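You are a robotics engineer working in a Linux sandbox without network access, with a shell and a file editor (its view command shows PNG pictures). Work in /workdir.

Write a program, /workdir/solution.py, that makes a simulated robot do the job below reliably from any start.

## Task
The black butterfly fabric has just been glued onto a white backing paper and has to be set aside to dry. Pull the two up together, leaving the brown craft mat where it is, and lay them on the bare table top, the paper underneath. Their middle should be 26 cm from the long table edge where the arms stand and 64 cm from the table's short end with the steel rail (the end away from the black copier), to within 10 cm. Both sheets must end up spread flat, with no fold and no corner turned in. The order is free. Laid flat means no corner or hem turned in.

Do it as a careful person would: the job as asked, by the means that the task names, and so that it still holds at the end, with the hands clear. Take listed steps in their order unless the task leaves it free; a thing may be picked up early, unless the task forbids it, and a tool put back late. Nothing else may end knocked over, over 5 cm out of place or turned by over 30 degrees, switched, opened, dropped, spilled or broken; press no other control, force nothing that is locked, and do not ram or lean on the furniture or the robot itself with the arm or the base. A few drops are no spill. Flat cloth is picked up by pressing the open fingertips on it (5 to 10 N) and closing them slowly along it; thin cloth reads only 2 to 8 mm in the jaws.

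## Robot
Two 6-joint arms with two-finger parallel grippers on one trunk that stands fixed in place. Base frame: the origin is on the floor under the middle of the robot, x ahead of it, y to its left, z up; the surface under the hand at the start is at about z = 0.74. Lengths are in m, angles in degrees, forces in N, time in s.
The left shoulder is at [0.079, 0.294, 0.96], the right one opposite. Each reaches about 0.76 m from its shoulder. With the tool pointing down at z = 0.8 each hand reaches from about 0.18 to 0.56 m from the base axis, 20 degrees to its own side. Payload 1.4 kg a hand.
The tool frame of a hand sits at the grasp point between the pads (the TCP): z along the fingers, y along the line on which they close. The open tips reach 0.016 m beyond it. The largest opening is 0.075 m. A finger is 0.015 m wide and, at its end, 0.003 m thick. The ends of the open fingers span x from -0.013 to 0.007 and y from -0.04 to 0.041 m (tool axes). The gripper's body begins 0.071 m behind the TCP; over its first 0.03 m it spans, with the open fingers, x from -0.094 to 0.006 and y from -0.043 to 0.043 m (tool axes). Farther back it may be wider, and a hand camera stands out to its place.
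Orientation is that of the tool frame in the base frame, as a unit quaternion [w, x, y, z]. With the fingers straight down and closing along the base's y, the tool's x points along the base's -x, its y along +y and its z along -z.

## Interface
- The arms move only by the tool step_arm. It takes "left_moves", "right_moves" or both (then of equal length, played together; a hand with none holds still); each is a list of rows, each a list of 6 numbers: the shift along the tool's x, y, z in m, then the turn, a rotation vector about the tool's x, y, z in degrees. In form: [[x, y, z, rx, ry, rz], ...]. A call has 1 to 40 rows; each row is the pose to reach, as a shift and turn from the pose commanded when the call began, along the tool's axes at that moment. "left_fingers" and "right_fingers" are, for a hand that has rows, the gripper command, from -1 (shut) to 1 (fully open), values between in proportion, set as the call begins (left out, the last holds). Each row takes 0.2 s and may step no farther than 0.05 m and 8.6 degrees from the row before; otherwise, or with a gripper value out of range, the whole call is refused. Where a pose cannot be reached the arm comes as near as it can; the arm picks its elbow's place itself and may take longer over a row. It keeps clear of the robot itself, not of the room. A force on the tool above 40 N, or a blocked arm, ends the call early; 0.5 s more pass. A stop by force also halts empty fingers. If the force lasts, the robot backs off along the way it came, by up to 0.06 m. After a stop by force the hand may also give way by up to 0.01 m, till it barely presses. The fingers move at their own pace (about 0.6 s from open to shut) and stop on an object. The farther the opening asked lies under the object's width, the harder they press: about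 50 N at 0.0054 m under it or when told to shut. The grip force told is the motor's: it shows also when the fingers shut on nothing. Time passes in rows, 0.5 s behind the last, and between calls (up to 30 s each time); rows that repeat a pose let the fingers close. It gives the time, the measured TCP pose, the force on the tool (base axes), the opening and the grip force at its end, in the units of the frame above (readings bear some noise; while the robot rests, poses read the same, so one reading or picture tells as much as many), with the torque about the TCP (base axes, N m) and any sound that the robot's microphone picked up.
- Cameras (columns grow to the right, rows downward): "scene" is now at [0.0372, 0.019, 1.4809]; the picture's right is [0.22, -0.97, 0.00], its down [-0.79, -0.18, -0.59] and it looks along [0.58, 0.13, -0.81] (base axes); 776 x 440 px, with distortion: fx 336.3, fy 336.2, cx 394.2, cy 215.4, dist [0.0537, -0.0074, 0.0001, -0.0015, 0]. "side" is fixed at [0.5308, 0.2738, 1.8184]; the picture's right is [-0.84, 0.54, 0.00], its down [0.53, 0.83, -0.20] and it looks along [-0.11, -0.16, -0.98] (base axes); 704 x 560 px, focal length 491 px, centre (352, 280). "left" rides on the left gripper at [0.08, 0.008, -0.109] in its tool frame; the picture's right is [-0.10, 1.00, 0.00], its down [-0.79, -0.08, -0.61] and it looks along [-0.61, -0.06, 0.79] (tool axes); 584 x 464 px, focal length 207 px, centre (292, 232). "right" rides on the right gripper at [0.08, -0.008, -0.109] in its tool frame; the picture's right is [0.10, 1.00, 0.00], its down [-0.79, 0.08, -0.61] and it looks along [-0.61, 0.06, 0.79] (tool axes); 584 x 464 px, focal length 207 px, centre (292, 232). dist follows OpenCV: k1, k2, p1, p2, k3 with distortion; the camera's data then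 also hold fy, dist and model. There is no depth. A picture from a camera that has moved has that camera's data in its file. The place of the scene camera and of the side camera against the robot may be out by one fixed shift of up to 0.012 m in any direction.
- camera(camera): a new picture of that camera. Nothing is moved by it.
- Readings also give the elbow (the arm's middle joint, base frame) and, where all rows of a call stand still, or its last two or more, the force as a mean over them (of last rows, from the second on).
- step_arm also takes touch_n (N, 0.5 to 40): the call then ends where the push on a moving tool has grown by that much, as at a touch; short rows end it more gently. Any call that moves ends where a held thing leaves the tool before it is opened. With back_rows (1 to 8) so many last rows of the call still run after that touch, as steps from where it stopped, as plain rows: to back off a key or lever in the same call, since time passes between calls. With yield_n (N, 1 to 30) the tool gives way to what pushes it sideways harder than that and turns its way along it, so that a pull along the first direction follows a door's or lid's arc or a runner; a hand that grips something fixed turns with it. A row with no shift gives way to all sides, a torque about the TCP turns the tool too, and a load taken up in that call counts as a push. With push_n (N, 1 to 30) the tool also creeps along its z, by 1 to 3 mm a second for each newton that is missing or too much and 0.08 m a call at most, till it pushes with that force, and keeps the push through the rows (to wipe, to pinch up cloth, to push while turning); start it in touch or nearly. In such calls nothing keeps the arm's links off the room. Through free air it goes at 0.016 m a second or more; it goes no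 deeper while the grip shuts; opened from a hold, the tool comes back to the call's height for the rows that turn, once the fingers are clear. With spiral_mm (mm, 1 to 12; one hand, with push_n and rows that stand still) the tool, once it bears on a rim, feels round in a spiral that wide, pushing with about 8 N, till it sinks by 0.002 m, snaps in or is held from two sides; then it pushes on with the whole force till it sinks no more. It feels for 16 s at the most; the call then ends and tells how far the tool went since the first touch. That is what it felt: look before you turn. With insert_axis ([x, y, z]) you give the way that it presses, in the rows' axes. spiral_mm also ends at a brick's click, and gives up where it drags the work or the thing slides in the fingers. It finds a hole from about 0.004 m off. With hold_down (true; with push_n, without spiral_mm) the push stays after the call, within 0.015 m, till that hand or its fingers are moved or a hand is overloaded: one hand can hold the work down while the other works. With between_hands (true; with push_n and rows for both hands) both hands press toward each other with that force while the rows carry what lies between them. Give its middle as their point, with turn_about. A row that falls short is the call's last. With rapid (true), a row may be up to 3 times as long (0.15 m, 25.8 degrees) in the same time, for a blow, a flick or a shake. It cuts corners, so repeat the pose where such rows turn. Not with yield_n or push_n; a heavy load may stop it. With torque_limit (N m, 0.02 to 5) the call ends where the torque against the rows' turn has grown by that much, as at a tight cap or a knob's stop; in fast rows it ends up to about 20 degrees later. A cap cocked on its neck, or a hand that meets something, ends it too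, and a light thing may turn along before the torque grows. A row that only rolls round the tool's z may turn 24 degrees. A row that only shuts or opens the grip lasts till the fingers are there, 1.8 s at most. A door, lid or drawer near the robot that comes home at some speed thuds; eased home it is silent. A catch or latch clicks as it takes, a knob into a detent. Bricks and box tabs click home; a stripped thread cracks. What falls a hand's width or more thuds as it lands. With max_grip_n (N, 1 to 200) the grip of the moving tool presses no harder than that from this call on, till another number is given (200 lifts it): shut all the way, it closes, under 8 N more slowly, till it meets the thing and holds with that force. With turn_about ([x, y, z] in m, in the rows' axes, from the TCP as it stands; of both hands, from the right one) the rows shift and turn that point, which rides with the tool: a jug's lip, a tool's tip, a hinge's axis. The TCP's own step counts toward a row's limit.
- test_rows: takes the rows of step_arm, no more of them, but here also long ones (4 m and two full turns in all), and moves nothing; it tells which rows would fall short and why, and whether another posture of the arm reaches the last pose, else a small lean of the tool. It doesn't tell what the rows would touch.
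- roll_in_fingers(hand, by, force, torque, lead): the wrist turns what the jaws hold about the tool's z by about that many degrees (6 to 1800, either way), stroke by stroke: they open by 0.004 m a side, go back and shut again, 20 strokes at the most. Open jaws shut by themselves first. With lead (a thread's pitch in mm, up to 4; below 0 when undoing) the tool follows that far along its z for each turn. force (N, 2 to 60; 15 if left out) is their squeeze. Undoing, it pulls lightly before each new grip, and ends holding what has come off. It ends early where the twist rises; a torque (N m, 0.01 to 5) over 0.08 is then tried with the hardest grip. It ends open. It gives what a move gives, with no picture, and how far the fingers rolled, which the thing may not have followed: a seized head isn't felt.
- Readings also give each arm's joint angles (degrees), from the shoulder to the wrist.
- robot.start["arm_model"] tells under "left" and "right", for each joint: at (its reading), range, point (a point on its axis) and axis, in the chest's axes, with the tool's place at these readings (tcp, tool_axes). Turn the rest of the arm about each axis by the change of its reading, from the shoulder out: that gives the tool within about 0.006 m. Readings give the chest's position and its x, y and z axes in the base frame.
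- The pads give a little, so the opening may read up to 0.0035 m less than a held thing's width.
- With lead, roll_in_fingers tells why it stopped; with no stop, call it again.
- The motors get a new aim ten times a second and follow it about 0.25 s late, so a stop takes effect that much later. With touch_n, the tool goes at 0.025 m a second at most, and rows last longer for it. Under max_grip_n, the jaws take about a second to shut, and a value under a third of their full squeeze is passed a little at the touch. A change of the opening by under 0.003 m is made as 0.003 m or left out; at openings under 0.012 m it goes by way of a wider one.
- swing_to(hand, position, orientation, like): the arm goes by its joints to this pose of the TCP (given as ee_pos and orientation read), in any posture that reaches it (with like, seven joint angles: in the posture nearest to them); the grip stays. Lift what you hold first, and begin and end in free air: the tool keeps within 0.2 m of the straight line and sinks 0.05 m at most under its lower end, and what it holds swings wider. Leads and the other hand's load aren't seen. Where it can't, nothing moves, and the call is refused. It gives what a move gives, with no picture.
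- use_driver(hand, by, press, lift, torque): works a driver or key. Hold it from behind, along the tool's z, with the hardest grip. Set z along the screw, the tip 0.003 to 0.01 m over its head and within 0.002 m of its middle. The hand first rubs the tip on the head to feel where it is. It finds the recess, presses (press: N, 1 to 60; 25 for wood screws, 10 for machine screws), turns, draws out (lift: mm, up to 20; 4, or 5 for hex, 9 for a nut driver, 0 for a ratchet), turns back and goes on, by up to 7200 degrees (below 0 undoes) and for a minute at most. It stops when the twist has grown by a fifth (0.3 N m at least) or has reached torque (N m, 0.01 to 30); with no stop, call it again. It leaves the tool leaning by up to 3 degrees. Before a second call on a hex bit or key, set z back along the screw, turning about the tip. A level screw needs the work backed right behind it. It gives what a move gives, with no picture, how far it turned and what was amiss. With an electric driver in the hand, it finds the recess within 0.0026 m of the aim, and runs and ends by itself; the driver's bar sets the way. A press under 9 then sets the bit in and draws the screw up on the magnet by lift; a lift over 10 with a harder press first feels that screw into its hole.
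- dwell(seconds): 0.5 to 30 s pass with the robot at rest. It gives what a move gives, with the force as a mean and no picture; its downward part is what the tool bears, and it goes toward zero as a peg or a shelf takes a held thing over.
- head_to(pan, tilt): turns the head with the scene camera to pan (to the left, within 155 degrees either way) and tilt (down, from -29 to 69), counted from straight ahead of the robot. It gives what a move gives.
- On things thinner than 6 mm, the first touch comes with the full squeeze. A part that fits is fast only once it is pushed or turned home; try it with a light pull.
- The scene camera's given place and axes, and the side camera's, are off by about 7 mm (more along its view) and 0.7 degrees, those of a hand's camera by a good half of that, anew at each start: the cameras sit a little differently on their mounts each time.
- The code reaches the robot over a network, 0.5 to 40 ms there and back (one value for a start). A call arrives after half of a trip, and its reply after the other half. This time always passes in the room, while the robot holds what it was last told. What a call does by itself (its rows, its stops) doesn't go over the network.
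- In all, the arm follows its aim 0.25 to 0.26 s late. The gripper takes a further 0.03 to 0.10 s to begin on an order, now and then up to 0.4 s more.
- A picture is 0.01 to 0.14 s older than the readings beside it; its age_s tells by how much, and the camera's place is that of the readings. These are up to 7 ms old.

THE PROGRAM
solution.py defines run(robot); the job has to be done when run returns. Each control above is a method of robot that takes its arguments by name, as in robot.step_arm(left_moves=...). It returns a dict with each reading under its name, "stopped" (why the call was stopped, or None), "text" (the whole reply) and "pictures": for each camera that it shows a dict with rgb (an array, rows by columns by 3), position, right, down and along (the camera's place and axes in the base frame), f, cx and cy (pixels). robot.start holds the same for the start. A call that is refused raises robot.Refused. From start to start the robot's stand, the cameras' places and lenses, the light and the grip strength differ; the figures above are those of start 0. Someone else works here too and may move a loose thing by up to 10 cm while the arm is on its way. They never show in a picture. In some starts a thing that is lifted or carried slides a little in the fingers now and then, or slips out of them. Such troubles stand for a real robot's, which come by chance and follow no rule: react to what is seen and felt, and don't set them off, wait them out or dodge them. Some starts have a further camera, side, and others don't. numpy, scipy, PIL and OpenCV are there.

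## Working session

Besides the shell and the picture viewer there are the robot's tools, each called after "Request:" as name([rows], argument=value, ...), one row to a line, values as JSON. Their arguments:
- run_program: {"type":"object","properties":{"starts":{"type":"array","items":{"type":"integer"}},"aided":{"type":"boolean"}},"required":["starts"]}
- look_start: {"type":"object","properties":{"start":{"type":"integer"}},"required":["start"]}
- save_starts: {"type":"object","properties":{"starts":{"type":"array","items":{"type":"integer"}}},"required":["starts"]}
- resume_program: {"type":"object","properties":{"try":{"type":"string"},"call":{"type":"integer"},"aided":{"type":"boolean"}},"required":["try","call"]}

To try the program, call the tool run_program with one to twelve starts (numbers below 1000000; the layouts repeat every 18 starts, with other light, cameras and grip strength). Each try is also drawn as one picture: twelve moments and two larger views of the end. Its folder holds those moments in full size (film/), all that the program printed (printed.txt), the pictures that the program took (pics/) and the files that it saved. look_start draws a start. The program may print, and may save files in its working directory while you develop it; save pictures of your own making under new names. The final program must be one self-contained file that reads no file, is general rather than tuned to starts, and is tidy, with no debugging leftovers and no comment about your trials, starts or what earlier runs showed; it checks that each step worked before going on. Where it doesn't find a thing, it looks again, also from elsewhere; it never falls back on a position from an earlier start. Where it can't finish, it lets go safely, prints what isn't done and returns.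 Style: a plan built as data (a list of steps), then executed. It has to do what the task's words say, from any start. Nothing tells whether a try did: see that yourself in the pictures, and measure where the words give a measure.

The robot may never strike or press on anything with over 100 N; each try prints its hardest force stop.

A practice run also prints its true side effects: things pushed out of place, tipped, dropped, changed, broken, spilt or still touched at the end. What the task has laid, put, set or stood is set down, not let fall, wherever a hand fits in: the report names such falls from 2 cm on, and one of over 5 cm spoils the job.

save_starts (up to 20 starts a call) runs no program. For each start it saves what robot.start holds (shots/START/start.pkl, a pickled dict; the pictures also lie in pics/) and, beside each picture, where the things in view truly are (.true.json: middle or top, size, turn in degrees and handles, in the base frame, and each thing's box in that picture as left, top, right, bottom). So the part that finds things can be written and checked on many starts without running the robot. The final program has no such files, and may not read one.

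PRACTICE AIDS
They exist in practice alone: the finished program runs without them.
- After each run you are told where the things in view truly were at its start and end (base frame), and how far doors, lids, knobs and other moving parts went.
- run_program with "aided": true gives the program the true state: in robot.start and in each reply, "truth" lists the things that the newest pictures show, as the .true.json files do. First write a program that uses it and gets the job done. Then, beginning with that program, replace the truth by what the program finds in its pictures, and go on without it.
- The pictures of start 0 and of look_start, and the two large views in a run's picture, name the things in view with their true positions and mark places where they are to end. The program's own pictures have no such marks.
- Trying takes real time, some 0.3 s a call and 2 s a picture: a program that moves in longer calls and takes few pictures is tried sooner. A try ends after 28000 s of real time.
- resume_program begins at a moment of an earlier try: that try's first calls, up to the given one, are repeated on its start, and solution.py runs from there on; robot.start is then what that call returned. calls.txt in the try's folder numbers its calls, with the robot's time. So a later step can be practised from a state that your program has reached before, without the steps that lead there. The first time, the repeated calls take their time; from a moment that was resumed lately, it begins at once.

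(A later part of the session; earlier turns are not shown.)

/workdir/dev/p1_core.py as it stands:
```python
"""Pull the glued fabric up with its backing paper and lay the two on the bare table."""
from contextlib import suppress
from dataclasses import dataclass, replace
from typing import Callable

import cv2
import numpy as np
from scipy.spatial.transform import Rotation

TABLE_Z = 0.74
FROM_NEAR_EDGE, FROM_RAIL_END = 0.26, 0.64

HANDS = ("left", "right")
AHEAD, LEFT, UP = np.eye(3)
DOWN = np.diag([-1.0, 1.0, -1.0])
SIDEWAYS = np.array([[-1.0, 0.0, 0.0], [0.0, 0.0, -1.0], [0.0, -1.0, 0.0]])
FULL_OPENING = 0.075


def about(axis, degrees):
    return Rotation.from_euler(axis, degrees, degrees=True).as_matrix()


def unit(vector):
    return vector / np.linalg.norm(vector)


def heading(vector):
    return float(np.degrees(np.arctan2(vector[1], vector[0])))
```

Request:
run_program(starts=[0,1,2,5,7,10,11,15], aided=true)

```text
start 0: the program ran to its end; ended at 63 s after 52 calls; force stops 0; side effects: none; picture: runs/016_start0/film.png
truly, at the start (base frame, m): backing paper middle [0.41, -0.216, 0.74], its own corners [[0.567, -0.042, 0.74], [0.253, -0.042, 0.74], [0.253, -0.39, 0.74], [0.567, -0.39, 0.74]], 100% lying open; craft table gluing end top [0.51, 0.26, 0.74], turned 180.0 degrees; butterfly fabric middle [0.41, -0.213, 0.741], its own corners [[0.567, -0.042, 0.741], [0.253, -0.042, 0.741], [0.253, -0.384, 0.741], [0.567, -0.384, 0.741]], 100% lying open; craft mat middle [0.438, -0.205, 0.74], its own corners [[0.623, 0.048, 0.74], [0.245, 0.042, 0.74], [0.253, -0.458, 0.74], [0.631, -0.452, 0.74]], 100% lying open
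truly, at the end (base frame, m): backing paper middle [0.507, 0.253, 0.741], its own corners [[0.667, 0.424, 0.742], [0.354, 0.43, 0.744], [0.346, 0.083, 0.74], [0.66, 0.076, 0.74]], 100% lying open; craft table gluing end top [0.51, 0.26, 0.74], turned 180.0 degrees; butterfly fabric middle [0.507, 0.256, 0.742], its own corners [[0.667, 0.424, 0.743], [0.354, 0.43, 0.745], [0.346, 0.088, 0.741], [0.66, 0.082, 0.741]], 100% lying open; long acrylic block middle [0.31, -0.649, 0.746], turned -166.0 degrees; plastic spoon middle [0.412, -0.591, 0.746], turned 23.0 degrees; lace daisy middle [0.382, -0.65, 0.75], turned to 0.0 degrees (shut -100.0, open 100.0); lace daisy middle [0.395, -0.634, 0.75], turned to 0.0 degrees (shut -100.0, open 100.0); lace daisy middle [0.372, -0.668, 0.75], turned to 0.0 degrees (shut -100.0, open 100.0); lace daisy middle [0.366, -0.688, 0.75], turned to -0.0 degrees (shut -100.0, open 100.0); lace daisy middle [0.363, -0.708, 0.75], turned to -0.0 degrees (shut -100.0, open 100.0); square acrylic block middle [0.448, -0.586, 0.744], turned -153.0 degrees; lace daisy middle [0.362, -0.729, 0.75], turned to -0.0 degrees (shut -100.0, open 100.0); dabbing sponge middle [0.316, -0.771, 0.749]; lace daisy middle [0.363, -0.75, 0.75], turned to -0.0 degrees (shut -100.0, open 100.0); craft stick middle [0.454, -0.684, 0.741], turned 118.0 degrees; reset button middle [0.378, -0.862, 0.89], slid to -0.0 (shut 0.0, open 0.002)
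truly, parts that move: lace daisy turns from -100 (shut) to 100 (open) degrees: 0 at the start, 0 to 0 on the way, 0 at the end; lace daisy turns from -100 (shut) to 100 (open) degrees: 0 at the start, 0 to 0 on the way, 0 at the end; lace daisy turns from -100 (shut) to 100 (open) degrees: -0 at the start, -0 to -0 on the way, -0 at the end; lace daisy turns from -100 (shut) to 100 (open) degrees: 0 at the start, 0 to 0 on the way, 0 at the end; lace daisy turns from -100 (shut) to 100 (open) degrees: 0 at the start, 0 to 0 on the way, 0 at the end; lace daisy turns from -100 (shut) to 100 (open) degrees: -0 at the start, -0 to -0 on the way, -0 at the end; lace daisy turns from -100 (shut) to 100 (open) degrees: -0 at the start, -0 to -0 on the way, -0 at the end; lace daisy turns from -100 (shut) to 100 (open) degrees: -0 at the start, -0 to -0 on the way, -0 at the end
Done: the sheets lie 0 cm from the spot.

start 1: the program ran to its end; ended at 64 s after 51 calls; force stops 0; side effects: none; picture: runs/016_start1/film.png
truly, at the start (base frame, m): backing paper middle [0.46, -0.266, 0.74], its own corners [[0.617, -0.092, 0.74], [0.303, -0.092, 0.74], [0.303, -0.44, 0.74], [0.617, -0.44, 0.74]], 100% lying open; craft table gluing end top [0.56, 0.21, 0.74], turned 180.0 degrees; butterfly fabric middle [0.46, -0.263, 0.741], its own corners [[0.617, -0.092, 0.741], [0.303, -0.092, 0.741], [0.303, -0.434, 0.741], [0.617, -0.434, 0.741]], 100% lying open; craft mat middle [0.488, -0.255, 0.74], its own corners [[0.673, -0.002, 0.74], [0.295, -0.008, 0.74], [0.303, -0.508, 0.74], [0.681, -0.502, 0.74]], 100% lying open
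truly, at the end (base frame, m): backing paper middle [0.531, 0.213, 0.741], its own corners [[0.68, 0.394, 0.74], [0.367, 0.38, 0.74], [0.382, 0.032, 0.74], [0.696, 0.046, 0.74]], 100% lying open; craft table gluing end top [0.56, 0.21, 0.74], turned 180.0 degrees; butterfly fabric middle [0.531, 0.216, 0.741], its own corners [[0.68, 0.394, 0.741], [0.367, 0.38, 0.741], [0.382, 0.038, 0.741], [0.695, 0.052, 0.741]], 100% lying open; long acrylic block middle [0.36, -0.699, 0.746], turned -166.0 degrees; plastic spoon middle [0.462, -0.641, 0.746], turned 23.0 degrees; lace daisy middle [0.432, -0.7, 0.75], turned to 0.0 degrees (shut -100.0, open 100.0); lace daisy middle [0.445, -0.684, 0.75], turned to 0.0 degrees (shut -100.0, open 100.0); lace daisy middle [0.422, -0.718, 0.75], turned to 0.0 degrees (shut -100.0, open 100.0); lace daisy middle [0.416, -0.738, 0.75], turned to -0.0 degrees (shut -100.0, open 100.0); square acrylic block middle [0.498, -0.636, 0.744], turned -153.0 degrees; lace daisy middle [0.413, -0.758, 0.75], turned to -0.0 degrees (shut -100.0, open 100.0); lace daisy middle [0.412, -0.779, 0.75], turned to -0.0 degrees (shut -100.0, open 100.0); dabbing sponge middle [0.366, -0.821, 0.749]; lace daisy middle [0.413, -0.8, 0.75], turned to -0.0 degrees (shut -100.0, open 100.0)
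truly, parts that move: lace daisy turns from -100 (shut) to 100 (open) degrees: 0 at the start, 0 to 0 on the way, 0 at the end; lace daisy turns from -100 (shut) to 100 (open) degrees: 0 at the start, 0 to 0 on the way, 0 at the end; lace daisy turns from -100 (shut) to 100 (open) degrees: 0 at the start, 0 to 0 on the way, 0 at the end; lace daisy turns from -100 (shut) to 100 (open) degrees: -0 at the start, -0 to -0 on the way, -0 at the end; lace daisy turns from -100 (shut) to 100 (open) degrees: 0 at the start, 0 to 0 on the way, 0 at the end; lace daisy turns from -100 (shut) to 100 (open) degrees: -0 at the start, -0 to -0 on the way, -0 at the end; lace daisy turns from -100 (shut) to 100 (open) degrees: -0 at the start, -0 to -0 on the way, -0 at the end; lace daisy turns from -100 (shut) to 100 (open) degrees: -0 at the start, -0 to -0 on the way, -0 at the end
Done: the sheets lie 2 cm from the spot.

start 2: the program ran to its end; ended at 65 s after 52 calls; force stops 0; side effects: none; picture: runs/016_start2/film.png
truly, at the start (base frame, m): backing paper middle [0.46, -0.216, 0.74], its own corners [[0.617, -0.042, 0.74], [0.303, -0.042, 0.74], [0.303, -0.39, 0.74], [0.617, -0.39, 0.74]], 100% lying open; craft table gluing end top [0.56, 0.26, 0.74], turned 180.0 degrees; butterfly fabric middle [0.46, -0.213, 0.741], its own corners [[0.617, -0.042, 0.741], [0.303, -0.042, 0.741], [0.303, -0.384, 0.741], [0.617, -0.384, 0.741]], 100% lying open; craft mat middle [0.488, -0.205, 0.74], its own corners [[0.673, 0.048, 0.74], [0.295, 0.042, 0.74], [0.303, -0.458, 0.74], [0.681, -0.452, 0.74]], 100% lying open
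truly, at the end (base frame, m): backing paper middle [0.547, 0.262, 0.741], its own corners [[0.697, 0.442, 0.742], [0.384, 0.43, 0.741], [0.397, 0.083, 0.74], [0.711, 0.095, 0.74]], 100% lying open; craft table gluing end top [0.56, 0.26, 0.74], turned 180.0 degrees; butterfly fabric middle [0.547, 0.265, 0.741], its own corners [[0.697, 0.442, 0.742], [0.384, 0.43, 0.741], [0.397, 0.088, 0.741], [0.711, 0.101, 0.741]], 100% lying open; long acrylic block middle [0.36, -0.649, 0.746], turned -166.0 degrees; plastic spoon middle [0.462, -0.591, 0.746], turned 23.0 degrees; lace daisy middle [0.432, -0.65, 0.75], turned to 0.0 degrees (shut -100.0, open 100.0); lace daisy middle [0.422, -0.668, 0.75], turned to 0.0 degrees (shut -100.0, open 100.0); lace daisy middle [0.445, -0.634, 0.75], turned to 0.0 degrees (shut -100.0, open 100.0); lace daisy middle [0.416, -0.688, 0.75], turned to -0.0 degrees (shut -100.0, open 100.0); lace daisy middle [0.413, -0.708, 0.75], turned to -0.0 degrees (shut -100.0, open 100.0); lace daisy middle [0.412, -0.729, 0.75], turned to -0.0 degrees (shut -100.0, open 100.0); square acrylic block middle [0.498, -0.586, 0.744], turned -153.0 degrees; dabbing sponge middle [0.366, -0.771, 0.749]; lace daisy middle [0.413, -0.75, 0.75], turned to -0.0 degrees (shut -100.0, open 100.0); stop button middle [0.358, -0.892, 0.907], slid to -0.0 (shut 0.0, open 0.002); craft stick middle [0.504, -0.684, 0.741], turned 118.0 degrees
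truly, parts that move: reset button slides from 0 (shut) to 2 (open) mm: -0 at the start, -0 to -0 on the way, -0 at the end; copy button slides from 0 (shut) to 2 (open) mm: -0 at the start, -0 to -0 on the way, -0 at the end; lace daisy turns from -100 (shut) to 100 (open) degrees: 0 at the start, 0 to 0 on the way, 0 at the end; lace daisy turns from -100 (shut) to 100 (open) degrees: 0 at the start, 0 to 0 on the way, 0 at the end; lace daisy turns from -100 (shut) to 100 (open) degrees: 0 at the start, 0 to 0 on the way, 0 at the end; lace daisy turns from -100 (shut) to 100 (open) degrees: -0 at the start, -0 to -0 on the way, -0 at the end; lace daisy turns from -100 (shut) to 100 (open) degrees: -0 at the start, -0 to -0 on the way, -0 at the end; lace daisy turns from -100 (shut) to 100 (open) degrees: -0 at the start, -0 to -0 on the way, -0 at the end
Done: the sheets lie 1 cm from the spot.

start 5: the program ran to its end; ended at 68 s after 56 calls; force stops 0; side effects: none; picture: runs/016_start5/film.png
truly, at the start (base frame, m): backing paper middle [0.46, -0.216, 0.74], its own corners [[0.617, -0.042, 0.74], [0.303, -0.042, 0.74], [0.303, -0.39, 0.74], [0.617, -0.39, 0.74]], 100% lying open; craft table gluing end top [0.56, 0.26, 0.74], turned 180.0 degrees; butterfly fabric middle [0.46, -0.213, 0.741], its own corners [[0.617, -0.042, 0.741], [0.303, -0.042, 0.741], [0.303, -0.384, 0.741], [0.617, -0.384, 0.741]], 100% lying open; craft mat middle [0.488, -0.205, 0.74], its own corners [[0.673, 0.048, 0.74], [0.295, 0.042, 0.74], [0.303, -0.458, 0.74], [0.681, -0.452, 0.74]], 100% lying open
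truly, at the end (base frame, m): backing paper middle [0.536, 0.265, 0.741], its own corners [[0.689, 0.442, 0.742], [0.376, 0.436, 0.741], [0.382, 0.088, 0.74], [0.696, 0.094, 0.74]], 100% lying open; craft table gluing end top [0.56, 0.26, 0.74], turned 180.0 degrees; butterfly fabric middle [0.536, 0.268, 0.741], its own corners [[0.689, 0.442, 0.742], [0.376, 0.436, 0.741], [0.382, 0.094, 0.741], [0.696, 0.1, 0.741]], 100% lying open; long acrylic block middle [0.36, -0.649, 0.746], turned -166.0 degrees; plastic spoon middle [0.462, -0.591, 0.746], turned 23.0 degrees; lace daisy middle [0.432, -0.65, 0.75], turned to 0.0 degrees (shut -100.0, open 100.0); lace daisy middle [0.422, -0.668, 0.75], turned to 0.0 degrees (shut -100.0, open 100.0); lace daisy middle [0.445, -0.634, 0.75], turned to 0.0 degrees (shut -100.0, open 100.0); lace daisy middle [0.416, -0.688, 0.75], turned to -0.0 degrees (shut -100.0, open 100.0); lace daisy middle [0.413, -0.708, 0.75], turned to -0.0 degrees (shut -100.0, open 100.0); lace daisy middle [0.412, -0.729, 0.75], turned to -0.0 degrees (shut -100.0, open 100.0); dabbing sponge middle [0.366, -0.771, 0.749]; square acrylic block middle [0.498, -0.586, 0.744], turned -153.0 degrees; lace daisy middle [0.413, -0.75, 0.75], turned to -0.0 degrees (shut -100.0, open 100.0); stop button middle [0.358, -0.892, 0.907], slid to -0.0 (shut 0.0, open 0.002); copy button middle [0.397, -0.883, 0.902], slid to -0.0 (shut 0.0, open 0.002)
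truly, parts that move: lace daisy turns from -100 (shut) to 100 (open) degrees: 0 at the start, 0 to 0 on the way, 0 at the end; lace daisy turns from -100 (shut) to 100 (open) degrees: 0 at the start, 0 to 0 on the way, 0 at the end; lace daisy turns from -100 (shut) to 100 (open) degrees: 0 at the start, 0 to 0 on the way, 0 at the end; lace daisy turns from -100 (shut) to 100 (open) degrees: -0 at the start, -0 to -0 on the way, -0 at the end; lace daisy turns from -100 (shut) to 100 (open) degrees: -0 at the start, -0 to -0 on the way, -0 at the end; lace daisy turns from -100 (shut) to 100 (open) degrees: -0 at the start, -0 to -0 on the way, -0 at the end; lace daisy turns from -100 (shut) to 100 (open) degrees: -0 at the start, -0 to -0 on the way, -0 at the end; lace daisy turns from -100 (shut) to 100 (open) degrees: -0 at the start, -0 to -0 on the way, -0 at the end
Done: the sheets lie 2 cm from the spot.

start 7: the program ran to its end; ended at 65 s after 53 calls; force stops 0; side effects: none; picture: runs/016_start7/film.png
truly, at the start (base frame, m): backing paper middle [0.46, -0.266, 0.74], its own corners [[0.617, -0.092, 0.74], [0.303, -0.092, 0.74], [0.303, -0.44, 0.74], [0.617, -0.44, 0.74]], 100% lying open; craft table gluing end top [0.56, 0.21, 0.74], turned 180.0 degrees; butterfly fabric middle [0.46, -0.263, 0.741], its own corners [[0.617, -0.092, 0.741], [0.303, -0.092, 0.741], [0.303, -0.434, 0.741], [0.617, -0.434, 0.741]], 100% lying open; craft mat middle [0.488, -0.255, 0.74], its own corners [[0.673, -0.002, 0.74], [0.295, -0.008, 0.74], [0.303, -0.508, 0.74], [0.681, -0.502, 0.74]], 100% lying open
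truly, at the end (base frame, m): backing paper middle [0.525, 0.186, 0.741], its own corners [[0.679, 0.361, 0.742], [0.366, 0.358, 0.741], [0.37, 0.01, 0.74], [0.684, 0.014, 0.74]], 100% lying open; craft table gluing end top [0.56, 0.21, 0.74], turned 180.0 degrees; butterfly fabric middle [0.524, 0.188, 0.741], its own corners [[0.679, 0.361, 0.742], [0.366, 0.358, 0.741], [0.37, 0.015, 0.741], [0.684, 0.019, 0.741]], 100% lying open; long acrylic block middle [0.36, -0.699, 0.746], turned -166.0 degrees; plastic spoon middle [0.462, -0.641, 0.746], turned 23.0 degrees; lace daisy middle [0.432, -0.7, 0.75], turned to 0.0 degrees (shut -100.0, open 100.0); lace daisy middle [0.445, -0.684, 0.75], turned to 0.0 degrees (shut -100.0, open 100.0); lace daisy middle [0.422, -0.718, 0.75], turned to 0.0 degrees (shut -100.0, open 100.0); lace daisy middle [0.416, -0.738, 0.75], turned to -0.0 degrees (shut -100.0, open 100.0); square acrylic block middle [0.498, -0.636, 0.744], turned -153.0 degrees; lace daisy middle [0.413, -0.758, 0.75], turned to -0.0 degrees (shut -100.0, open 100.0); lace daisy middle [0.412, -0.779, 0.75], turned to -0.0 degrees (shut -100.0, open 100.0); dabbing sponge middle [0.366, -0.821, 0.749]; lace daisy middle [0.413, -0.8, 0.75], turned to -0.0 degrees (shut -100.0, open 100.0)
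truly, parts that move: lace daisy turns from -100 (shut) to 100 (open) degrees: 0 at the start, 0 to 0 on the way, 0 at the end; lace daisy turns from -100 (shut) to 100 (open) degrees: 0 at the start, 0 to 0 on the way, 0 at the end; lace daisy turns from -100 (shut) to 100 (open) degrees: 0 at the start, 0 to 0 on the way, 0 at the end; lace daisy turns from -100 (shut) to 100 (open) degrees: -0 at the start, -0 to -0 on the way, -0 at the end; lace daisy turns from -100 (shut) to 100 (open) degrees: -0 at the start, -0 to -0 on the way, -0 at the end; lace daisy turns from -100 (shut) to 100 (open) degrees: -0 at the start, -0 to -0 on the way, -0 at the end; lace daisy turns from -100 (shut) to 100 (open) degrees: -0 at the start, -0 to -0 on the way, -0 at the end; lace daisy turns from -100 (shut) to 100 (open) degrees: 0 at the start, 0 to 0 on the way, 0 at the end
Done: the sheets lie 4 cm from the spot.

start 10: the program ran to its end; ended at 70 s after 58 calls; force stops 0; side effects: none; picture: runs/016_start10/film.png
truly, at the start (base frame, m): backing paper middle [0.46, -0.266, 0.74], its own corners [[0.617, -0.092, 0.74], [0.303, -0.092, 0.74], [0.303, -0.44, 0.74], [0.617, -0.44, 0.74]], 100% lying open; craft table gluing end top [0.56, 0.21, 0.74], turned 180.0 degrees; butterfly fabric middle [0.46, -0.263, 0.741], its own corners [[0.617, -0.092, 0.741], [0.303, -0.092, 0.741], [0.303, -0.434, 0.741], [0.617, -0.434, 0.741]], 100% lying open; craft mat middle [0.488, -0.255, 0.74], its own corners [[0.673, -0.002, 0.74], [0.295, -0.008, 0.74], [0.303, -0.508, 0.74], [0.681, -0.502, 0.74]], 100% lying open
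truly, at the end (base frame, m): backing paper middle [0.551, 0.197, 0.74], its own corners [[0.701, 0.377, 0.74], [0.388, 0.365, 0.74], [0.401, 0.018, 0.74], [0.715, 0.03, 0.74]], 100% lying open; craft table gluing end top [0.56, 0.21, 0.74], turned 180.0 degrees; butterfly fabric middle [0.551, 0.2, 0.741], its own corners [[0.701, 0.377, 0.741], [0.388, 0.365, 0.741], [0.401, 0.023, 0.741], [0.714, 0.035, 0.741]], 100% lying open; long acrylic block middle [0.36, -0.699, 0.746], turned -166.0 degrees; plastic spoon middle [0.462, -0.641, 0.746], turned 23.0 degrees; lace daisy middle [0.432, -0.7, 0.75], turned to 0.0 degrees (shut -100.0, open 100.0); lace daisy middle [0.445, -0.684, 0.75], turned to 0.0 degrees (shut -100.0, open 100.0); lace daisy middle [0.422, -0.718, 0.75], turned to 0.0 degrees (shut -100.0, open 100.0); lace daisy middle [0.416, -0.738, 0.75], turned to -0.0 degrees (shut -100.0, open 100.0); square acrylic block middle [0.498, -0.636, 0.744], turned -153.0 degrees; lace daisy middle [0.413, -0.758, 0.75], turned to -0.0 degrees (shut -100.0, open 100.0); lace daisy middle [0.412, -0.779, 0.75], turned to -0.0 degrees (shut -100.0, open 100.0); dabbing sponge middle [0.366, -0.821, 0.749]; lace daisy middle [0.413, -0.8, 0.75], turned to -0.0 degrees (shut -100.0, open 100.0)
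truly, parts that move: lace daisy turns from -100 (shut) to 100 (open) degrees: 0 at the start, 0 to 0 on the way, 0 at the end; lace daisy turns from -100 (shut) to 100 (open) degrees: 0 at the start, 0 to 0 on the way, 0 at the end; lace daisy turns from -100 (shut) to 100 (open) degrees: 0 at the start, 0 to 0 on the way, 0 at the end; lace daisy turns from -100 (shut) to 100 (open) degrees: -0 at the start, -0 to -0 on the way, -0 at the end; lace daisy turns from -100 (shut) to 100 (open) degrees: -0 at the start, -0 to -0 on the way, -0 at the end; lace daisy turns from -100 (shut) to 100 (open) degrees: -0 at the start, -0 to -0 on the way, -0 at the end; lace daisy turns from -100 (shut) to 100 (open) degrees: 0 at the start, 0 to 0 on the way, 0 at the end; lace daisy turns from -100 (shut) to 100 (open) degrees: 0 at the start, 0 to 0 on the way, 0 at the end
Done: the sheets lie 2 cm from the spot.

start 11: the program ran to its end; ended at 65 s after 52 calls; force stops 0; side effects: none; picture: runs/016_start11/film.png
truly, at the start (base frame, m): backing paper middle [0.46, -0.216, 0.74], its own corners [[0.617, -0.042, 0.74], [0.303, -0.042, 0.74], [0.303, -0.39, 0.74], [0.617, -0.39, 0.74]], 100% lying open; craft table gluing end top [0.56, 0.26, 0.74], turned 180.0 degrees; butterfly fabric middle [0.46, -0.213, 0.741], its own corners [[0.617, -0.042, 0.741], [0.303, -0.042, 0.741], [0.303, -0.384, 0.741], [0.617, -0.384, 0.741]], 100% lying open; craft mat middle [0.488, -0.205, 0.74], its own corners [[0.673, 0.048, 0.74], [0.295, 0.042, 0.74], [0.303, -0.458, 0.74], [0.681, -0.452, 0.74]], 100% lying open
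truly, at the end (base frame, m): backing paper middle [0.561, 0.283, 0.741], its own corners [[0.7, 0.472, 0.74], [0.388, 0.441, 0.74], [0.421, 0.095, 0.74], [0.734, 0.125, 0.74]], 100% lying open; craft table gluing end top [0.56, 0.26, 0.74], turned 180.0 degrees; butterfly fabric middle [0.56, 0.286, 0.741], its own corners [[0.7, 0.471, 0.741], [0.388, 0.441, 0.741], [0.421, 0.101, 0.741], [0.733, 0.131, 0.741]], 100% lying open; long acrylic block middle [0.36, -0.649, 0.746], turned -166.0 degrees; plastic spoon middle [0.462, -0.591, 0.746], turned 23.0 degrees; lace daisy middle [0.432, -0.65, 0.75], turned to 0.0 degrees (shut -100.0, open 100.0); lace daisy middle [0.445, -0.634, 0.75], turned to 0.0 degrees (shut -100.0, open 100.0); lace daisy middle [0.422, -0.668, 0.75], turned to 0.0 degrees (shut -100.0, open 100.0); lace daisy middle [0.416, -0.688, 0.75], turned to -0.0 degrees (shut -100.0, open 100.0); lace daisy middle [0.413, -0.708, 0.75], turned to -0.0 degrees (shut -100.0, open 100.0); square acrylic block middle [0.498, -0.586, 0.744], turned -153.0 degrees; lace daisy middle [0.412, -0.729, 0.75], turned to -0.0 degrees (shut -100.0, open 100.0); dabbing sponge middle [0.366, -0.771, 0.749]; lace daisy middle [0.413, -0.75, 0.75], turned to -0.0 degrees (shut -100.0, open 100.0); craft stick middle [0.504, -0.684, 0.741], turned 118.0 degrees
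truly, parts that move: lace daisy turns from -100 (shut) to 100 (open) degrees: 0 at the start, 0 to 0 on the way, 0 at the end; lace daisy turns from -100 (shut) to 100 (open) degrees: 0 at the start, 0 to 0 on the way, 0 at the end; lace daisy turns from -100 (shut) to 100 (open) degrees: 0 at the start, 0 to 0 on the way, 0 at the end; lace daisy turns from -100 (shut) to 100 (open) degrees: -0 at the start, -0 to -0 on the way, -0 at the end; lace daisy turns from -100 (shut) to 100 (open) degrees: -0 at the start, -0 to -0 on the way, -0 at the end; lace daisy turns from -100 (shut) to 100 (open) degrees: -0 at the start, -0 to -0 on the way, -0 at the end; lace daisy turns from -100 (shut) to 100 (open) degrees: -0 at the start, -0 to -0 on the way, -0 at the end; lace daisy turns from -100 (shut) to 100 (open) degrees: -0 at the start, -0 to -0 on the way, -0 at the end
Done: the sheets lie 2 cm from the spot.

start 15: the program ran to its end; ended at 68 s after 56 calls; force stops 0; side effects: none; picture: runs/016_start15/film.png
truly, at the start (base frame, m): backing paper middle [0.41, -0.216, 0.74], its own corners [[0.567, -0.042, 0.74], [0.253, -0.042, 0.74], [0.253, -0.39, 0.74], [0.567, -0.39, 0.74]], 100% lying open; craft table gluing end top [0.51, 0.26, 0.74], turned 180.0 degrees; butterfly fabric middle [0.41, -0.213, 0.741], its own corners [[0.567, -0.042, 0.741], [0.253, -0.042, 0.741], [0.253, -0.384, 0.741], [0.567, -0.384, 0.741]], 100% lying open; craft mat middle [0.438, -0.205, 0.74], its own corners [[0.623, 0.048, 0.74], [0.245, 0.042, 0.74], [0.253, -0.458, 0.74], [0.631, -0.452, 0.74]], 100% lying open
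truly, at the end (base frame, m): backing paper middle [0.524, 0.266, 0.741], its own corners [[0.659, 0.458, 0.742], [0.349, 0.42, 0.74], [0.389, 0.075, 0.74], [0.701, 0.112, 0.74]], 100% lying open; craft table gluing end top [0.51, 0.26, 0.74], turned 180.0 degrees; butterfly fabric middle [0.524, 0.269, 0.741], its own corners [[0.658, 0.457, 0.742], [0.349, 0.42, 0.741], [0.388, 0.08, 0.741], [0.7, 0.118, 0.741]], 100% lying open; long acrylic block middle [0.31, -0.649, 0.746], turned -166.0 degrees; plastic spoon middle [0.412, -0.591, 0.746], turned 23.0 degrees; lace daisy middle [0.382, -0.65, 0.75], turned to 0.0 degrees (shut -100.0, open 100.0); lace daisy middle [0.395, -0.634, 0.75], turned to 0.0 degrees (shut -100.0, open 100.0); lace daisy middle [0.372, -0.668, 0.75], turned to 0.0 degrees (shut -100.0, open 100.0); lace daisy middle [0.366, -0.688, 0.75], turned to -0.0 degrees (shut -100.0, open 100.0); lace daisy middle [0.363, -0.708, 0.75], turned to -0.0 degrees (shut -100.0, open 100.0); square acrylic block middle [0.448, -0.586, 0.744], turned -153.0 degrees; lace daisy middle [0.362, -0.729, 0.75], turned to -0.0 degrees (shut -100.0, open 100.0); dabbing sponge middle [0.316, -0.771, 0.749]; lace daisy middle [0.363, -0.75, 0.75], turned to -0.0 degrees (shut -100.0, open 100.0); craft stick middle [0.454, -0.684, 0.741], turned 118.0 degrees; reset button middle [0.378, -0.862, 0.89], slid to -0.0 (shut 0.0, open 0.002)
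truly, parts that move: lace daisy turns from -100 (shut) to 100 (open) degrees: -0 at the start, -0 to -0 on the way, -0 at the end; lace daisy turns from -100 (shut) to 100 (open) degrees: -0 at the start, -0 to -0 on the way, -0 at the end; lace daisy turns from -100 (shut) to 100 (open) degrees: -0 at the start, -0 to -0 on the way, -0 at the end; lace daisy turns from -100 (shut) to 100 (open) degrees: 0 at the start, 0 to 0 on the way, 0 at the end; lace daisy turns from -100 (shut) to 100 (open) degrees: 0 at the start, 0 to 0 on the way, 0 at the end; lace daisy turns from -100 (shut) to 100 (open) degrees: 0 at the start, 0 to 0 on the way, 0 at the end; lace daisy turns from -100 (shut) to 100 (open) degrees: 0 at the start, 0 to 0 on the way, 0 at the end; lace daisy turns from -100 (shut) to 100 (open) degrees: 0 at the start, 0 to 0 on the way, 0 at the end
Done: the sheets lie 2 cm from the spot.
```

```bash
cd /workdir && python dev/summ.py 016 | sed 's/go_to_:[^ ]* //g; s/put_ri:\([^ ]*\)/END:\1/'; for s in 0 1 2 5 7 10 11 15; do echo -n "$s: "; grep -E "> (toe_to|report|edge)" runs/016_start$s/log.txt | sed 's/  > toe_to offset//; s/  > //; s/\[ */[/; s/  */ /g; s/edge \([^ ]*\) .*/con \1/' | tr '\n' ' '; echo; done
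```

```text
016_start0 start 0 raise_:0 raise_:12 <h12> slip_f:12 <h11> slip_f:12 <h11> ^slip_:17 w=0.0017 ^grip_:37[16,35] ^pull_:369[363,369]@(0.444,0.065,-1) ^lay_d:59[37,58]@(0.508,0.250,-0) END:15[2,4]
016_start1 start 1 raise_:1 raise_:13 <h13> slip_f:13 <h13> slip_f:13 <h16> ^slip_:18 w=0.0017 ^grip_:28[10,25] ^pull_:370[370,358]@(0.434,0.004,3) ^lay_d:68[68,37]@(0.533,0.215,-1) END:10
016_start2 start 2 raise_:0 raise_:12 <h10> slip_f:12 <h10> slip_f:12 <h10> ^slip_:16 w=0.0016 ^grip_:36[20,32] ^pull_:371[371,345]@(0.452,0.069,-5) ^lay_d:61[59,41]@(0.547,0.263,1) END:10[2,1]
016_start5 start 5 raise_:0 raise_:13 <h14> slip_f:13 <h14> slip_f:13 <h15> ^slip_:15 w=0.0016 ^grip_:34[15,31] ^pull_:370[370,359]@(0.442,0.070,-4) ^lay_d:62[62,35]@(0.537,0.269,-2) END:11[2,1]
016_start7 start 7 raise_:1 raise_:12 <h14> slip_f:12 <h13> slip_f:12 <h13> ^slip_:15 w=0.0016 ^grip_:34[22,26] ^pull_:363[363,357]@(0.431,-0.012,-2) ^lay_d:65[65,34]@(0.526,0.186,-3) END:12[2,1]
016_start10 start 10 raise_:0 raise_:12 <h13> slip_f:12 <h13> slip_f:12 <h14> ^slip_:14[0,3] w=0.0016 ^grip_:29[19,23] ^pull_:360[360,333]@(0.449,0.001,1) ^lay_d:60[60,27]@(0.550,0.194,0) END:5
016_start11 start 11 raise_:1 raise_:11 <h11> slip_f:11 <h11> slip_f:11 <h13> ^slip_:13 w=0.0016 ^grip_:35[21,29] ^pull_:368[367,339]@(0.451,0.075,-9) ^lay_d:61[59,38]@(0.564,0.283,2) END:9
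016_start15 start 15 raise_:0 raise_:21[21,0] <h14> slip_f:19[19,0] <h14> slip_f:19[19,0] <h15> ^slip_:20[20,0] w=0.0016 ^grip_:39[18,39] ^pull_:355[338,337]@(0.430,0.081,6) ^lay_d:57[26,4]@(0.528,0.272,6) END:13[2,0]
0: con 0.9  [2.2 -25.4] z -1.5  [2.9 -19.1] z -1.6  [-1.3 -5.8] z -1.6  [-2.3 -3.1] z -1.4  [-1.4 5.9] z 0.1  [-1.4 14.5] z -1.0 report corner 0.89 
1: con 0.94  [6.7 -33.5] z 0.6  [6.2 -9.4] z 1.2  [-0.7 -3.8] z 1.6  [-1.1 -2.1] z 1.5  [-2. 0.3] z 1.0  [1.9 8.1] z 1.6  [1.2 21. ] z 1.8 report corner 0.91 
2: con 0.85  [4.9 -32. ] z 0.2  [6.4 -16.4] z 0.3  [-0.7 -2.8] z 0.2  [0.9 -2.8] z 0.2  [-1.1 0.5] z 0.3  [-3.7 14. ] z 0.4 report corner 0.92 
5: con 0.91  [1.1 -28.9] z -0.2  [5.5 -14.6] z 0.1  [2.9 -10. ] z 0.0  [2.5 -6. ] z 0.1  [-1. 3.9] z 0.2  [-1.7 14.8] z 0.2 report corner 0.91 
7: con 0.88  [1.1 -25.4] z 0.0  [4.8 -20.2] z -0.3  [-2.9 -0.6] z -0.3  [-1.5 -2.3] z -0.2  [-1.5 0.8] z -0.2  [3.7 9.7] z -0.1  [2.9 16.3] z -0.0 report corner 0.91 
10: con 0.92  [5.5 -25.8] z 0.3  [4.7 -19.3] z 0.1  [0.3 -7.6] z -0.1  [1.4 -4.4] z 0.3  [-3.7 4.5] z -0.1  [-6. 17.2] z 0.1 report corner 0.92 
11: con 0.87  [0.2 -24.7] z -0.5  [4.3 -20.5] z -0.3  [0.1 -6.9] z -0.1  [3. -5.3] z -0.1  [3. -1.4] z -0.1  [0.5 15.7] z 0.1 report corner 0.94 
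15: con 0.9  [6.8 -28.4] z -0.4  [3.7 -16.5] z -0.3  [-1.5 -5.2] z 0.1  [-2.7 -3.7] z -0.1  [-2.5 1.9] z 0.0  [-1.4 18.6] z 0.2 report corner 0.95 
```

```bash
cd /workdir; ls; ls dev; cat dev/build.sh; wc -l dev/p*.py solution.py
```

```text
dev
pics
runs
shots
solution.py
start0
build.sh
core.py
dbg.py
dbg2.py
e1.py
e10.py
e11.py
e12.py
e13.py
e2.py
e3.py
e4.py
e5.py
e6.py
e7.py
e8.py
e9.py
edge.py
edge2.py
fake.py
fake2.py
grid.py
grid2.py
k2.py
k3.py
k4.py
k5.py
kin.py
lib.py
mont.py
p1_core.py
p2_see.py
p3_edge.py
p4_body.py
p5_job.py
pr.sh
sh.sh
summ.py
t_edge.py
t_edge2.py
t_hump.py
t_see.py
v15.py
v16.py
vis.py
#!/bin/sh
cd /workdir/dev
cat p1_core.py p2_see.py p3_edge.py p4_body.py p5_job.py > ../solution.py
[ -n "$1" ] && cat dbg2.py $1 >> ../solution.py
exit 0
   29 dev/p1_core.py
  203 dev/p2_see.py
   69 dev/p3_edge.py
  115 dev/p4_body.py
  348 dev/p5_job.py
  835 solution.py
 1599 total
```

```bash
cd /workdir; cat dev/p1_core.py dev/p2_see.py
```

```text
"""Pull the glued fabric up with its backing paper and lay the two on the bare table."""
from contextlib import suppress
from dataclasses import dataclass, replace
from typing import Callable

import cv2
import numpy as np
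from scipy.spatial.transform import Rotation

TABLE_Z = 0.74
FROM_NEAR_EDGE, FROM_RAIL_END = 0.26, 0.64

HANDS = ("left", "right")
AHEAD, LEFT, UP = np.eye(3)
DOWN = np.diag([-1.0, 1.0, -1.0])
SIDEWAYS = np.array([[-1.0, 0.0, 0.0], [0.0, 0.0, -1.0], [0.0, -1.0, 0.0]])
FULL_OPENING = 0.075


def about(axis, degrees):
    return Rotation.from_euler(axis, degrees, degrees=True).as_matrix()


def unit(vector):
    return vector / np.linalg.norm(vector)


def heading(vector):
    return float(np.degrees(np.arctan2(vector[1], vector[0])))


# ---------------------------------------------------------------- seeing the table

@dataclass
class Patch:
    """A rectangle on the table: its middle, its axis away from the robot, its depth and its width."""
    middle: np.ndarray
    away: np.ndarray
    depth: float
    width: float

    @property
    def left(self):
        return np.cross(UP, self.away)

    @property
    def left_edge(self):
        return self.at(0.0, self.width / 2)

    def at(self, away, left):
        return self.middle + np.multiply.outer(away, self.away) + np.multiply.outer(left, self.left)

    def outside(self, points):
        """How far points lie beyond the outline; below zero within it."""
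        offsets = points - self.middle
        return np.maximum(abs(offsets @ self.away) - self.depth / 2, abs(offsets @ self.left) - self.width / 2)

    def grid(self, step, margin=0.0):
        away, left = (np.arange(size / 2 + margin, -size / 2 - margin, -step) for size in (self.depth, self.width))
        return self.at(*np.meshgrid(away, left, indexing="ij"))


def project(shot, points):
    """The pixels at which base-frame points appear in a picture."""
    local = (points - shot["position"]) @ np.array([shot["right"], shot["down"], shot["along"]]).T
    depth = np.maximum(local[..., 2], 1e-3)
    x, y = local[..., 0] / depth, local[..., 1] / depth
    if shot.get("dist") is not None:
        k1, k2, p1, p2, k3 = shot["dist"]
        r2 = np.minimum(x * x + y * y, 4.0)
        gain = 1 + k1 * r2 + k2 * r2 ** 2 + k3 * r2 ** 3
        x, y = (x * gain + 2 * p1 * x * y + p2 * (r2 + 2 * x * x),
                y * gain + p1 * (r2 + 2 * y * y) + 2 * p2 * x * y)
    return np.stack([shot["cx"] + shot["f"] * x, shot["cy"] + shot.get("fy", shot["f"]) * y], -1)


def sample(shot, points):
    """The colours that a picture shows at a grid of base-frame points."""
    pixels = project(shot, points).astype(np.float32)
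    return cv2.remap(shot["rgb"], pixels[..., 0], pixels[..., 1], cv2.INTER_LINEAR).astype(np.float32)


def in_view(shot, points):
    pixels = project(shot, points)
    return ((pixels >= 1) & (pixels < np.array(shot["rgb"].shape[1::-1]) - 2)).all(-1)


def blur(image, sigma):
    return cv2.GaussianBlur(image, (0, 0), sigma)


def square(size):
    return np.ones((size, size), np.uint8)


def largest_blob(mask):
    count, labels, stats, _ = cv2.connectedComponentsWithStats(mask.astype(np.uint8))
    return labels == 1 + stats[1:, cv2.CC_STAT_AREA].argmax() if count > 1 else None


def enclose(points):
    """The smallest rectangle round points on the table."""
    (x, y), (depth, width), turn = cv2.minAreaRect(points[:, :2].astype(np.float32))
    quarters = round(turn / 90)
    if quarters % 2:
        depth, width = width, depth
    return Patch(np.array([x, y, TABLE_Z]), about("z", turn - 90 * quarters) @ AHEAD, depth, width)


def brightness(rgb):
    return rgb.mean(-1)


def darkest_nearby(rgb):
    """Brightness without the small bright patches of the print."""
    return cv2.morphologyEx(brightness(rgb), cv2.MORPH_OPEN, square(9))


def find_step(shot, middle, bright_side, half_length, reach, turns, shade=brightness, pixel=0.002):
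    """The straight dark-to-bright step near a guessed one, as (strength, a point on it, its normal)."""
    along, across = np.arange(-half_length, half_length, 2 * pixel), np.arange(-reach, reach, pixel)
    found = []
    for turn in turns:
        normal = about("z", turn) @ bright_side
        points = middle + along[:, None, None] * np.cross(UP, normal) + across[None, :, None] * normal
        image, seen = shade(sample(shot, points)), in_view(shot, points)
        steps = (image[:, 4:] - image[:, :-4]) * (seen[:, 4:] & seen[:, :-4]) / np.percentile(image, 90).clip(1)
        strength = np.convolve(steps.mean(0), [0.25, 0.5, 0.25], "same")
        found.append((float(strength.max()), middle + across[2 + strength.argmax()] * normal, normal))
    return max(found, key=lambda step: step[0])


def find_fabric(shot):
    """The outline of the printed fabric in a clear view, or None."""
    points = WORK_AREA.grid(0.003)
    grey = brightness(sample(shot, points))
    level = np.percentile(grey, 80)
    black = blur((grey < 0.3 * level).astype(np.float32), 6)
    busy = blur(abs(blur(grey, 0.7) - blur(grey, 3)), 6) / level
    printed = cv2.morphologyEx(((black > 0.15) & (busy > 0.03)).astype(np.uint8), cv2.MORPH_CLOSE, square(7))
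    blob = largest_blob(cv2.morphologyEx(printed, cv2.MORPH_OPEN, square(45)))
    if blob is None:
        return None
    rough = enclose(points[blob])
    sides = [(rough.away, rough.depth, rough.width), (-rough.away, rough.depth, rough.width),
             (rough.left, rough.width, rough.depth), (-rough.left, rough.width, rough.depth)]
    far, near, left, right = (find_step(shot, rough.middle + out * size / 2, out, 0.4 * length, 0.06,
                                        np.arange(-12, 12.1, 1.0), darkest_nearby) for out, size, length in sides)
    if min(far[0], left[0], right[0]) < 0.15:
        return None
    away = unit(far[2] + np.cross(left[2] - right[2], UP))
    across = np.cross(UP, away)
    middle = away * ((far[1] + near[1]) @ away) / 2 + across * ((left[1] + right[1]) @ across) / 2 + TABLE_Z * UP
    return Patch(middle, away, (far[1] - near[1]) @ away, (left[1] - right[1]) @ across)


class Print:
    """The fabric's print as first seen, by which it is found again when partly hidden."""
    PIXEL = 0.0015

    def __init__(self, shot, outline):
        self.outline = outline
        self.image = brightness(sample(shot, outline.grid(self.PIXEL)))
        self.spots, self.marks = self.features(shot, outline.grid(self.PIXEL, 0.01))

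    @staticmethod
    def features(shot, points):
        image = np.sqrt(brightness(sample(shot, points)) * 255).astype(np.uint8)
        keys, marks = cv2.SIFT_create().detectAndCompute(image, None)
        return np.array([points[int(key.pt[1] + 0.5), int(key.pt[0] + 0.5), :2] for key in keys]), marks

    def locate(self, shot):
        spots, marks = self.features(shot, WORK_AREA.grid(self.PIXEL))
        if len(spots) < 20:
            return None
        pairs = [best for best, next_best in cv2.BFMatcher().knnMatch(self.marks, marks, k=2)
                 if best.distance < 0.8 * next_best.distance]
        if len(pairs) < 12:
            return None
        before, after = self.spots[[p.queryIdx for p in pairs]], spots[[p.trainIdx for p in pairs]]
        motion, agree = cv2.estimateAffinePartial2D(before * 1000, after * 1000, ransacReprojThreshold=4.0)
        if motion is None or agree.sum() < 12 or abs(np.linalg.norm(motion[:, 0]) - 1) > 0.1:
            return None
        middle = motion @ [*self.outline.middle[:2] * 1000, 1] / 1000
        return replace(self.outline, middle=np.r_[middle, TABLE_Z],
                       away=about("z", heading(motion[:, 0])) @ self.outline.away)

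    def corner_match(self, shot, outline):
        """How well the worst of the four corners shows the print that belongs there, from 0 to 1."""
        size, slack = 30, 10
        seen = brightness(sample(shot, outline.grid(self.PIXEL, slack * self.PIXEL)))
        scores = []
        for flip in (np.s_[:, :], np.s_[::-1, :], np.s_[:, ::-1], np.s_[::-1, ::-1]):
            window = np.ascontiguousarray(seen[flip][:size + 2 * slack, :size + 2 * slack])
            corner = np.ascontiguousarray(self.image[flip][2:size, 2:size])
            scores.append(float(cv2.matchTemplate(window, corner, cv2.TM_CCOEFF_NORMED).max()))
        return min(scores)


def table_colour(rgb):
    grey = brightness(rgb)
    low, high = np.percentile(grey, [65, 90])
    return np.median(rgb[(grey >= low) & (grey <= high)], 0).clip(1)


def find_mat(shot):
    """The outline of the brown mat, or None."""
    points = WORK_AREA.grid(0.003)
    rgb = blur(sample(shot, points), 0.7)
    red, green, blue = np.moveaxis(rgb / table_colour(rgb), -1, 0)
    brown = (blue < 0.68 * red) & (green < red) & (red > 0.5)
    blob = largest_blob(cv2.morphologyEx(brown.astype(np.uint8), cv2.MORPH_OPEN, square(5)))
    if blob is None:
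        return None
    mat = enclose(points[blob])
    return mat if min(mat.depth, mat.width) > 0.25 else None


def roomiest_place(shot, wanted, mat, sheets):
    """The place near the wanted one where the sheets, and the hand at their left, keep clear of other things."""
    pixel, leeway, enough, hand_room = 0.003, 0.06, 0.035, 0.035
    points = wanted.grid(pixel, leeway + enough + hand_room)
    red = blur(sample(shot, points)[..., 0], 0.6)
    lines = cv2.morphologyEx(red, cv2.MORPH_BLACKHAT, square(7)) > 0.12 * np.median(red)
    lines = cv2.morphologyEx(cv2.dilate(lines.astype(np.uint8), square(7)), cv2.MORPH_OPEN, square(13))
    taken = (cv2.erode(lines, square(7)) > 0) & (sheets.outside(points) > 0.02) | (mat.outside(points) < 0)
    room = np.minimum(cv2.distanceTransform((~taken).astype(np.uint8), cv2.DIST_L2, 3) * pixel, enough)
    rows, columns, extra = (round(size / pixel) for size in (wanted.depth, wanted.width, hand_room))
    room = cv2.erode(room, np.ones((rows, columns + extra), np.uint8), anchor=(columns // 2 + extra, rows // 2))
    shift = np.linalg.norm(points - wanted.middle, axis=-1)
    merit = np.where(shift <= leeway, room - 0.3 * shift, -np.inf)
    return replace(wanted, middle=points.reshape(-1, 3)[merit.argmax()])
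```

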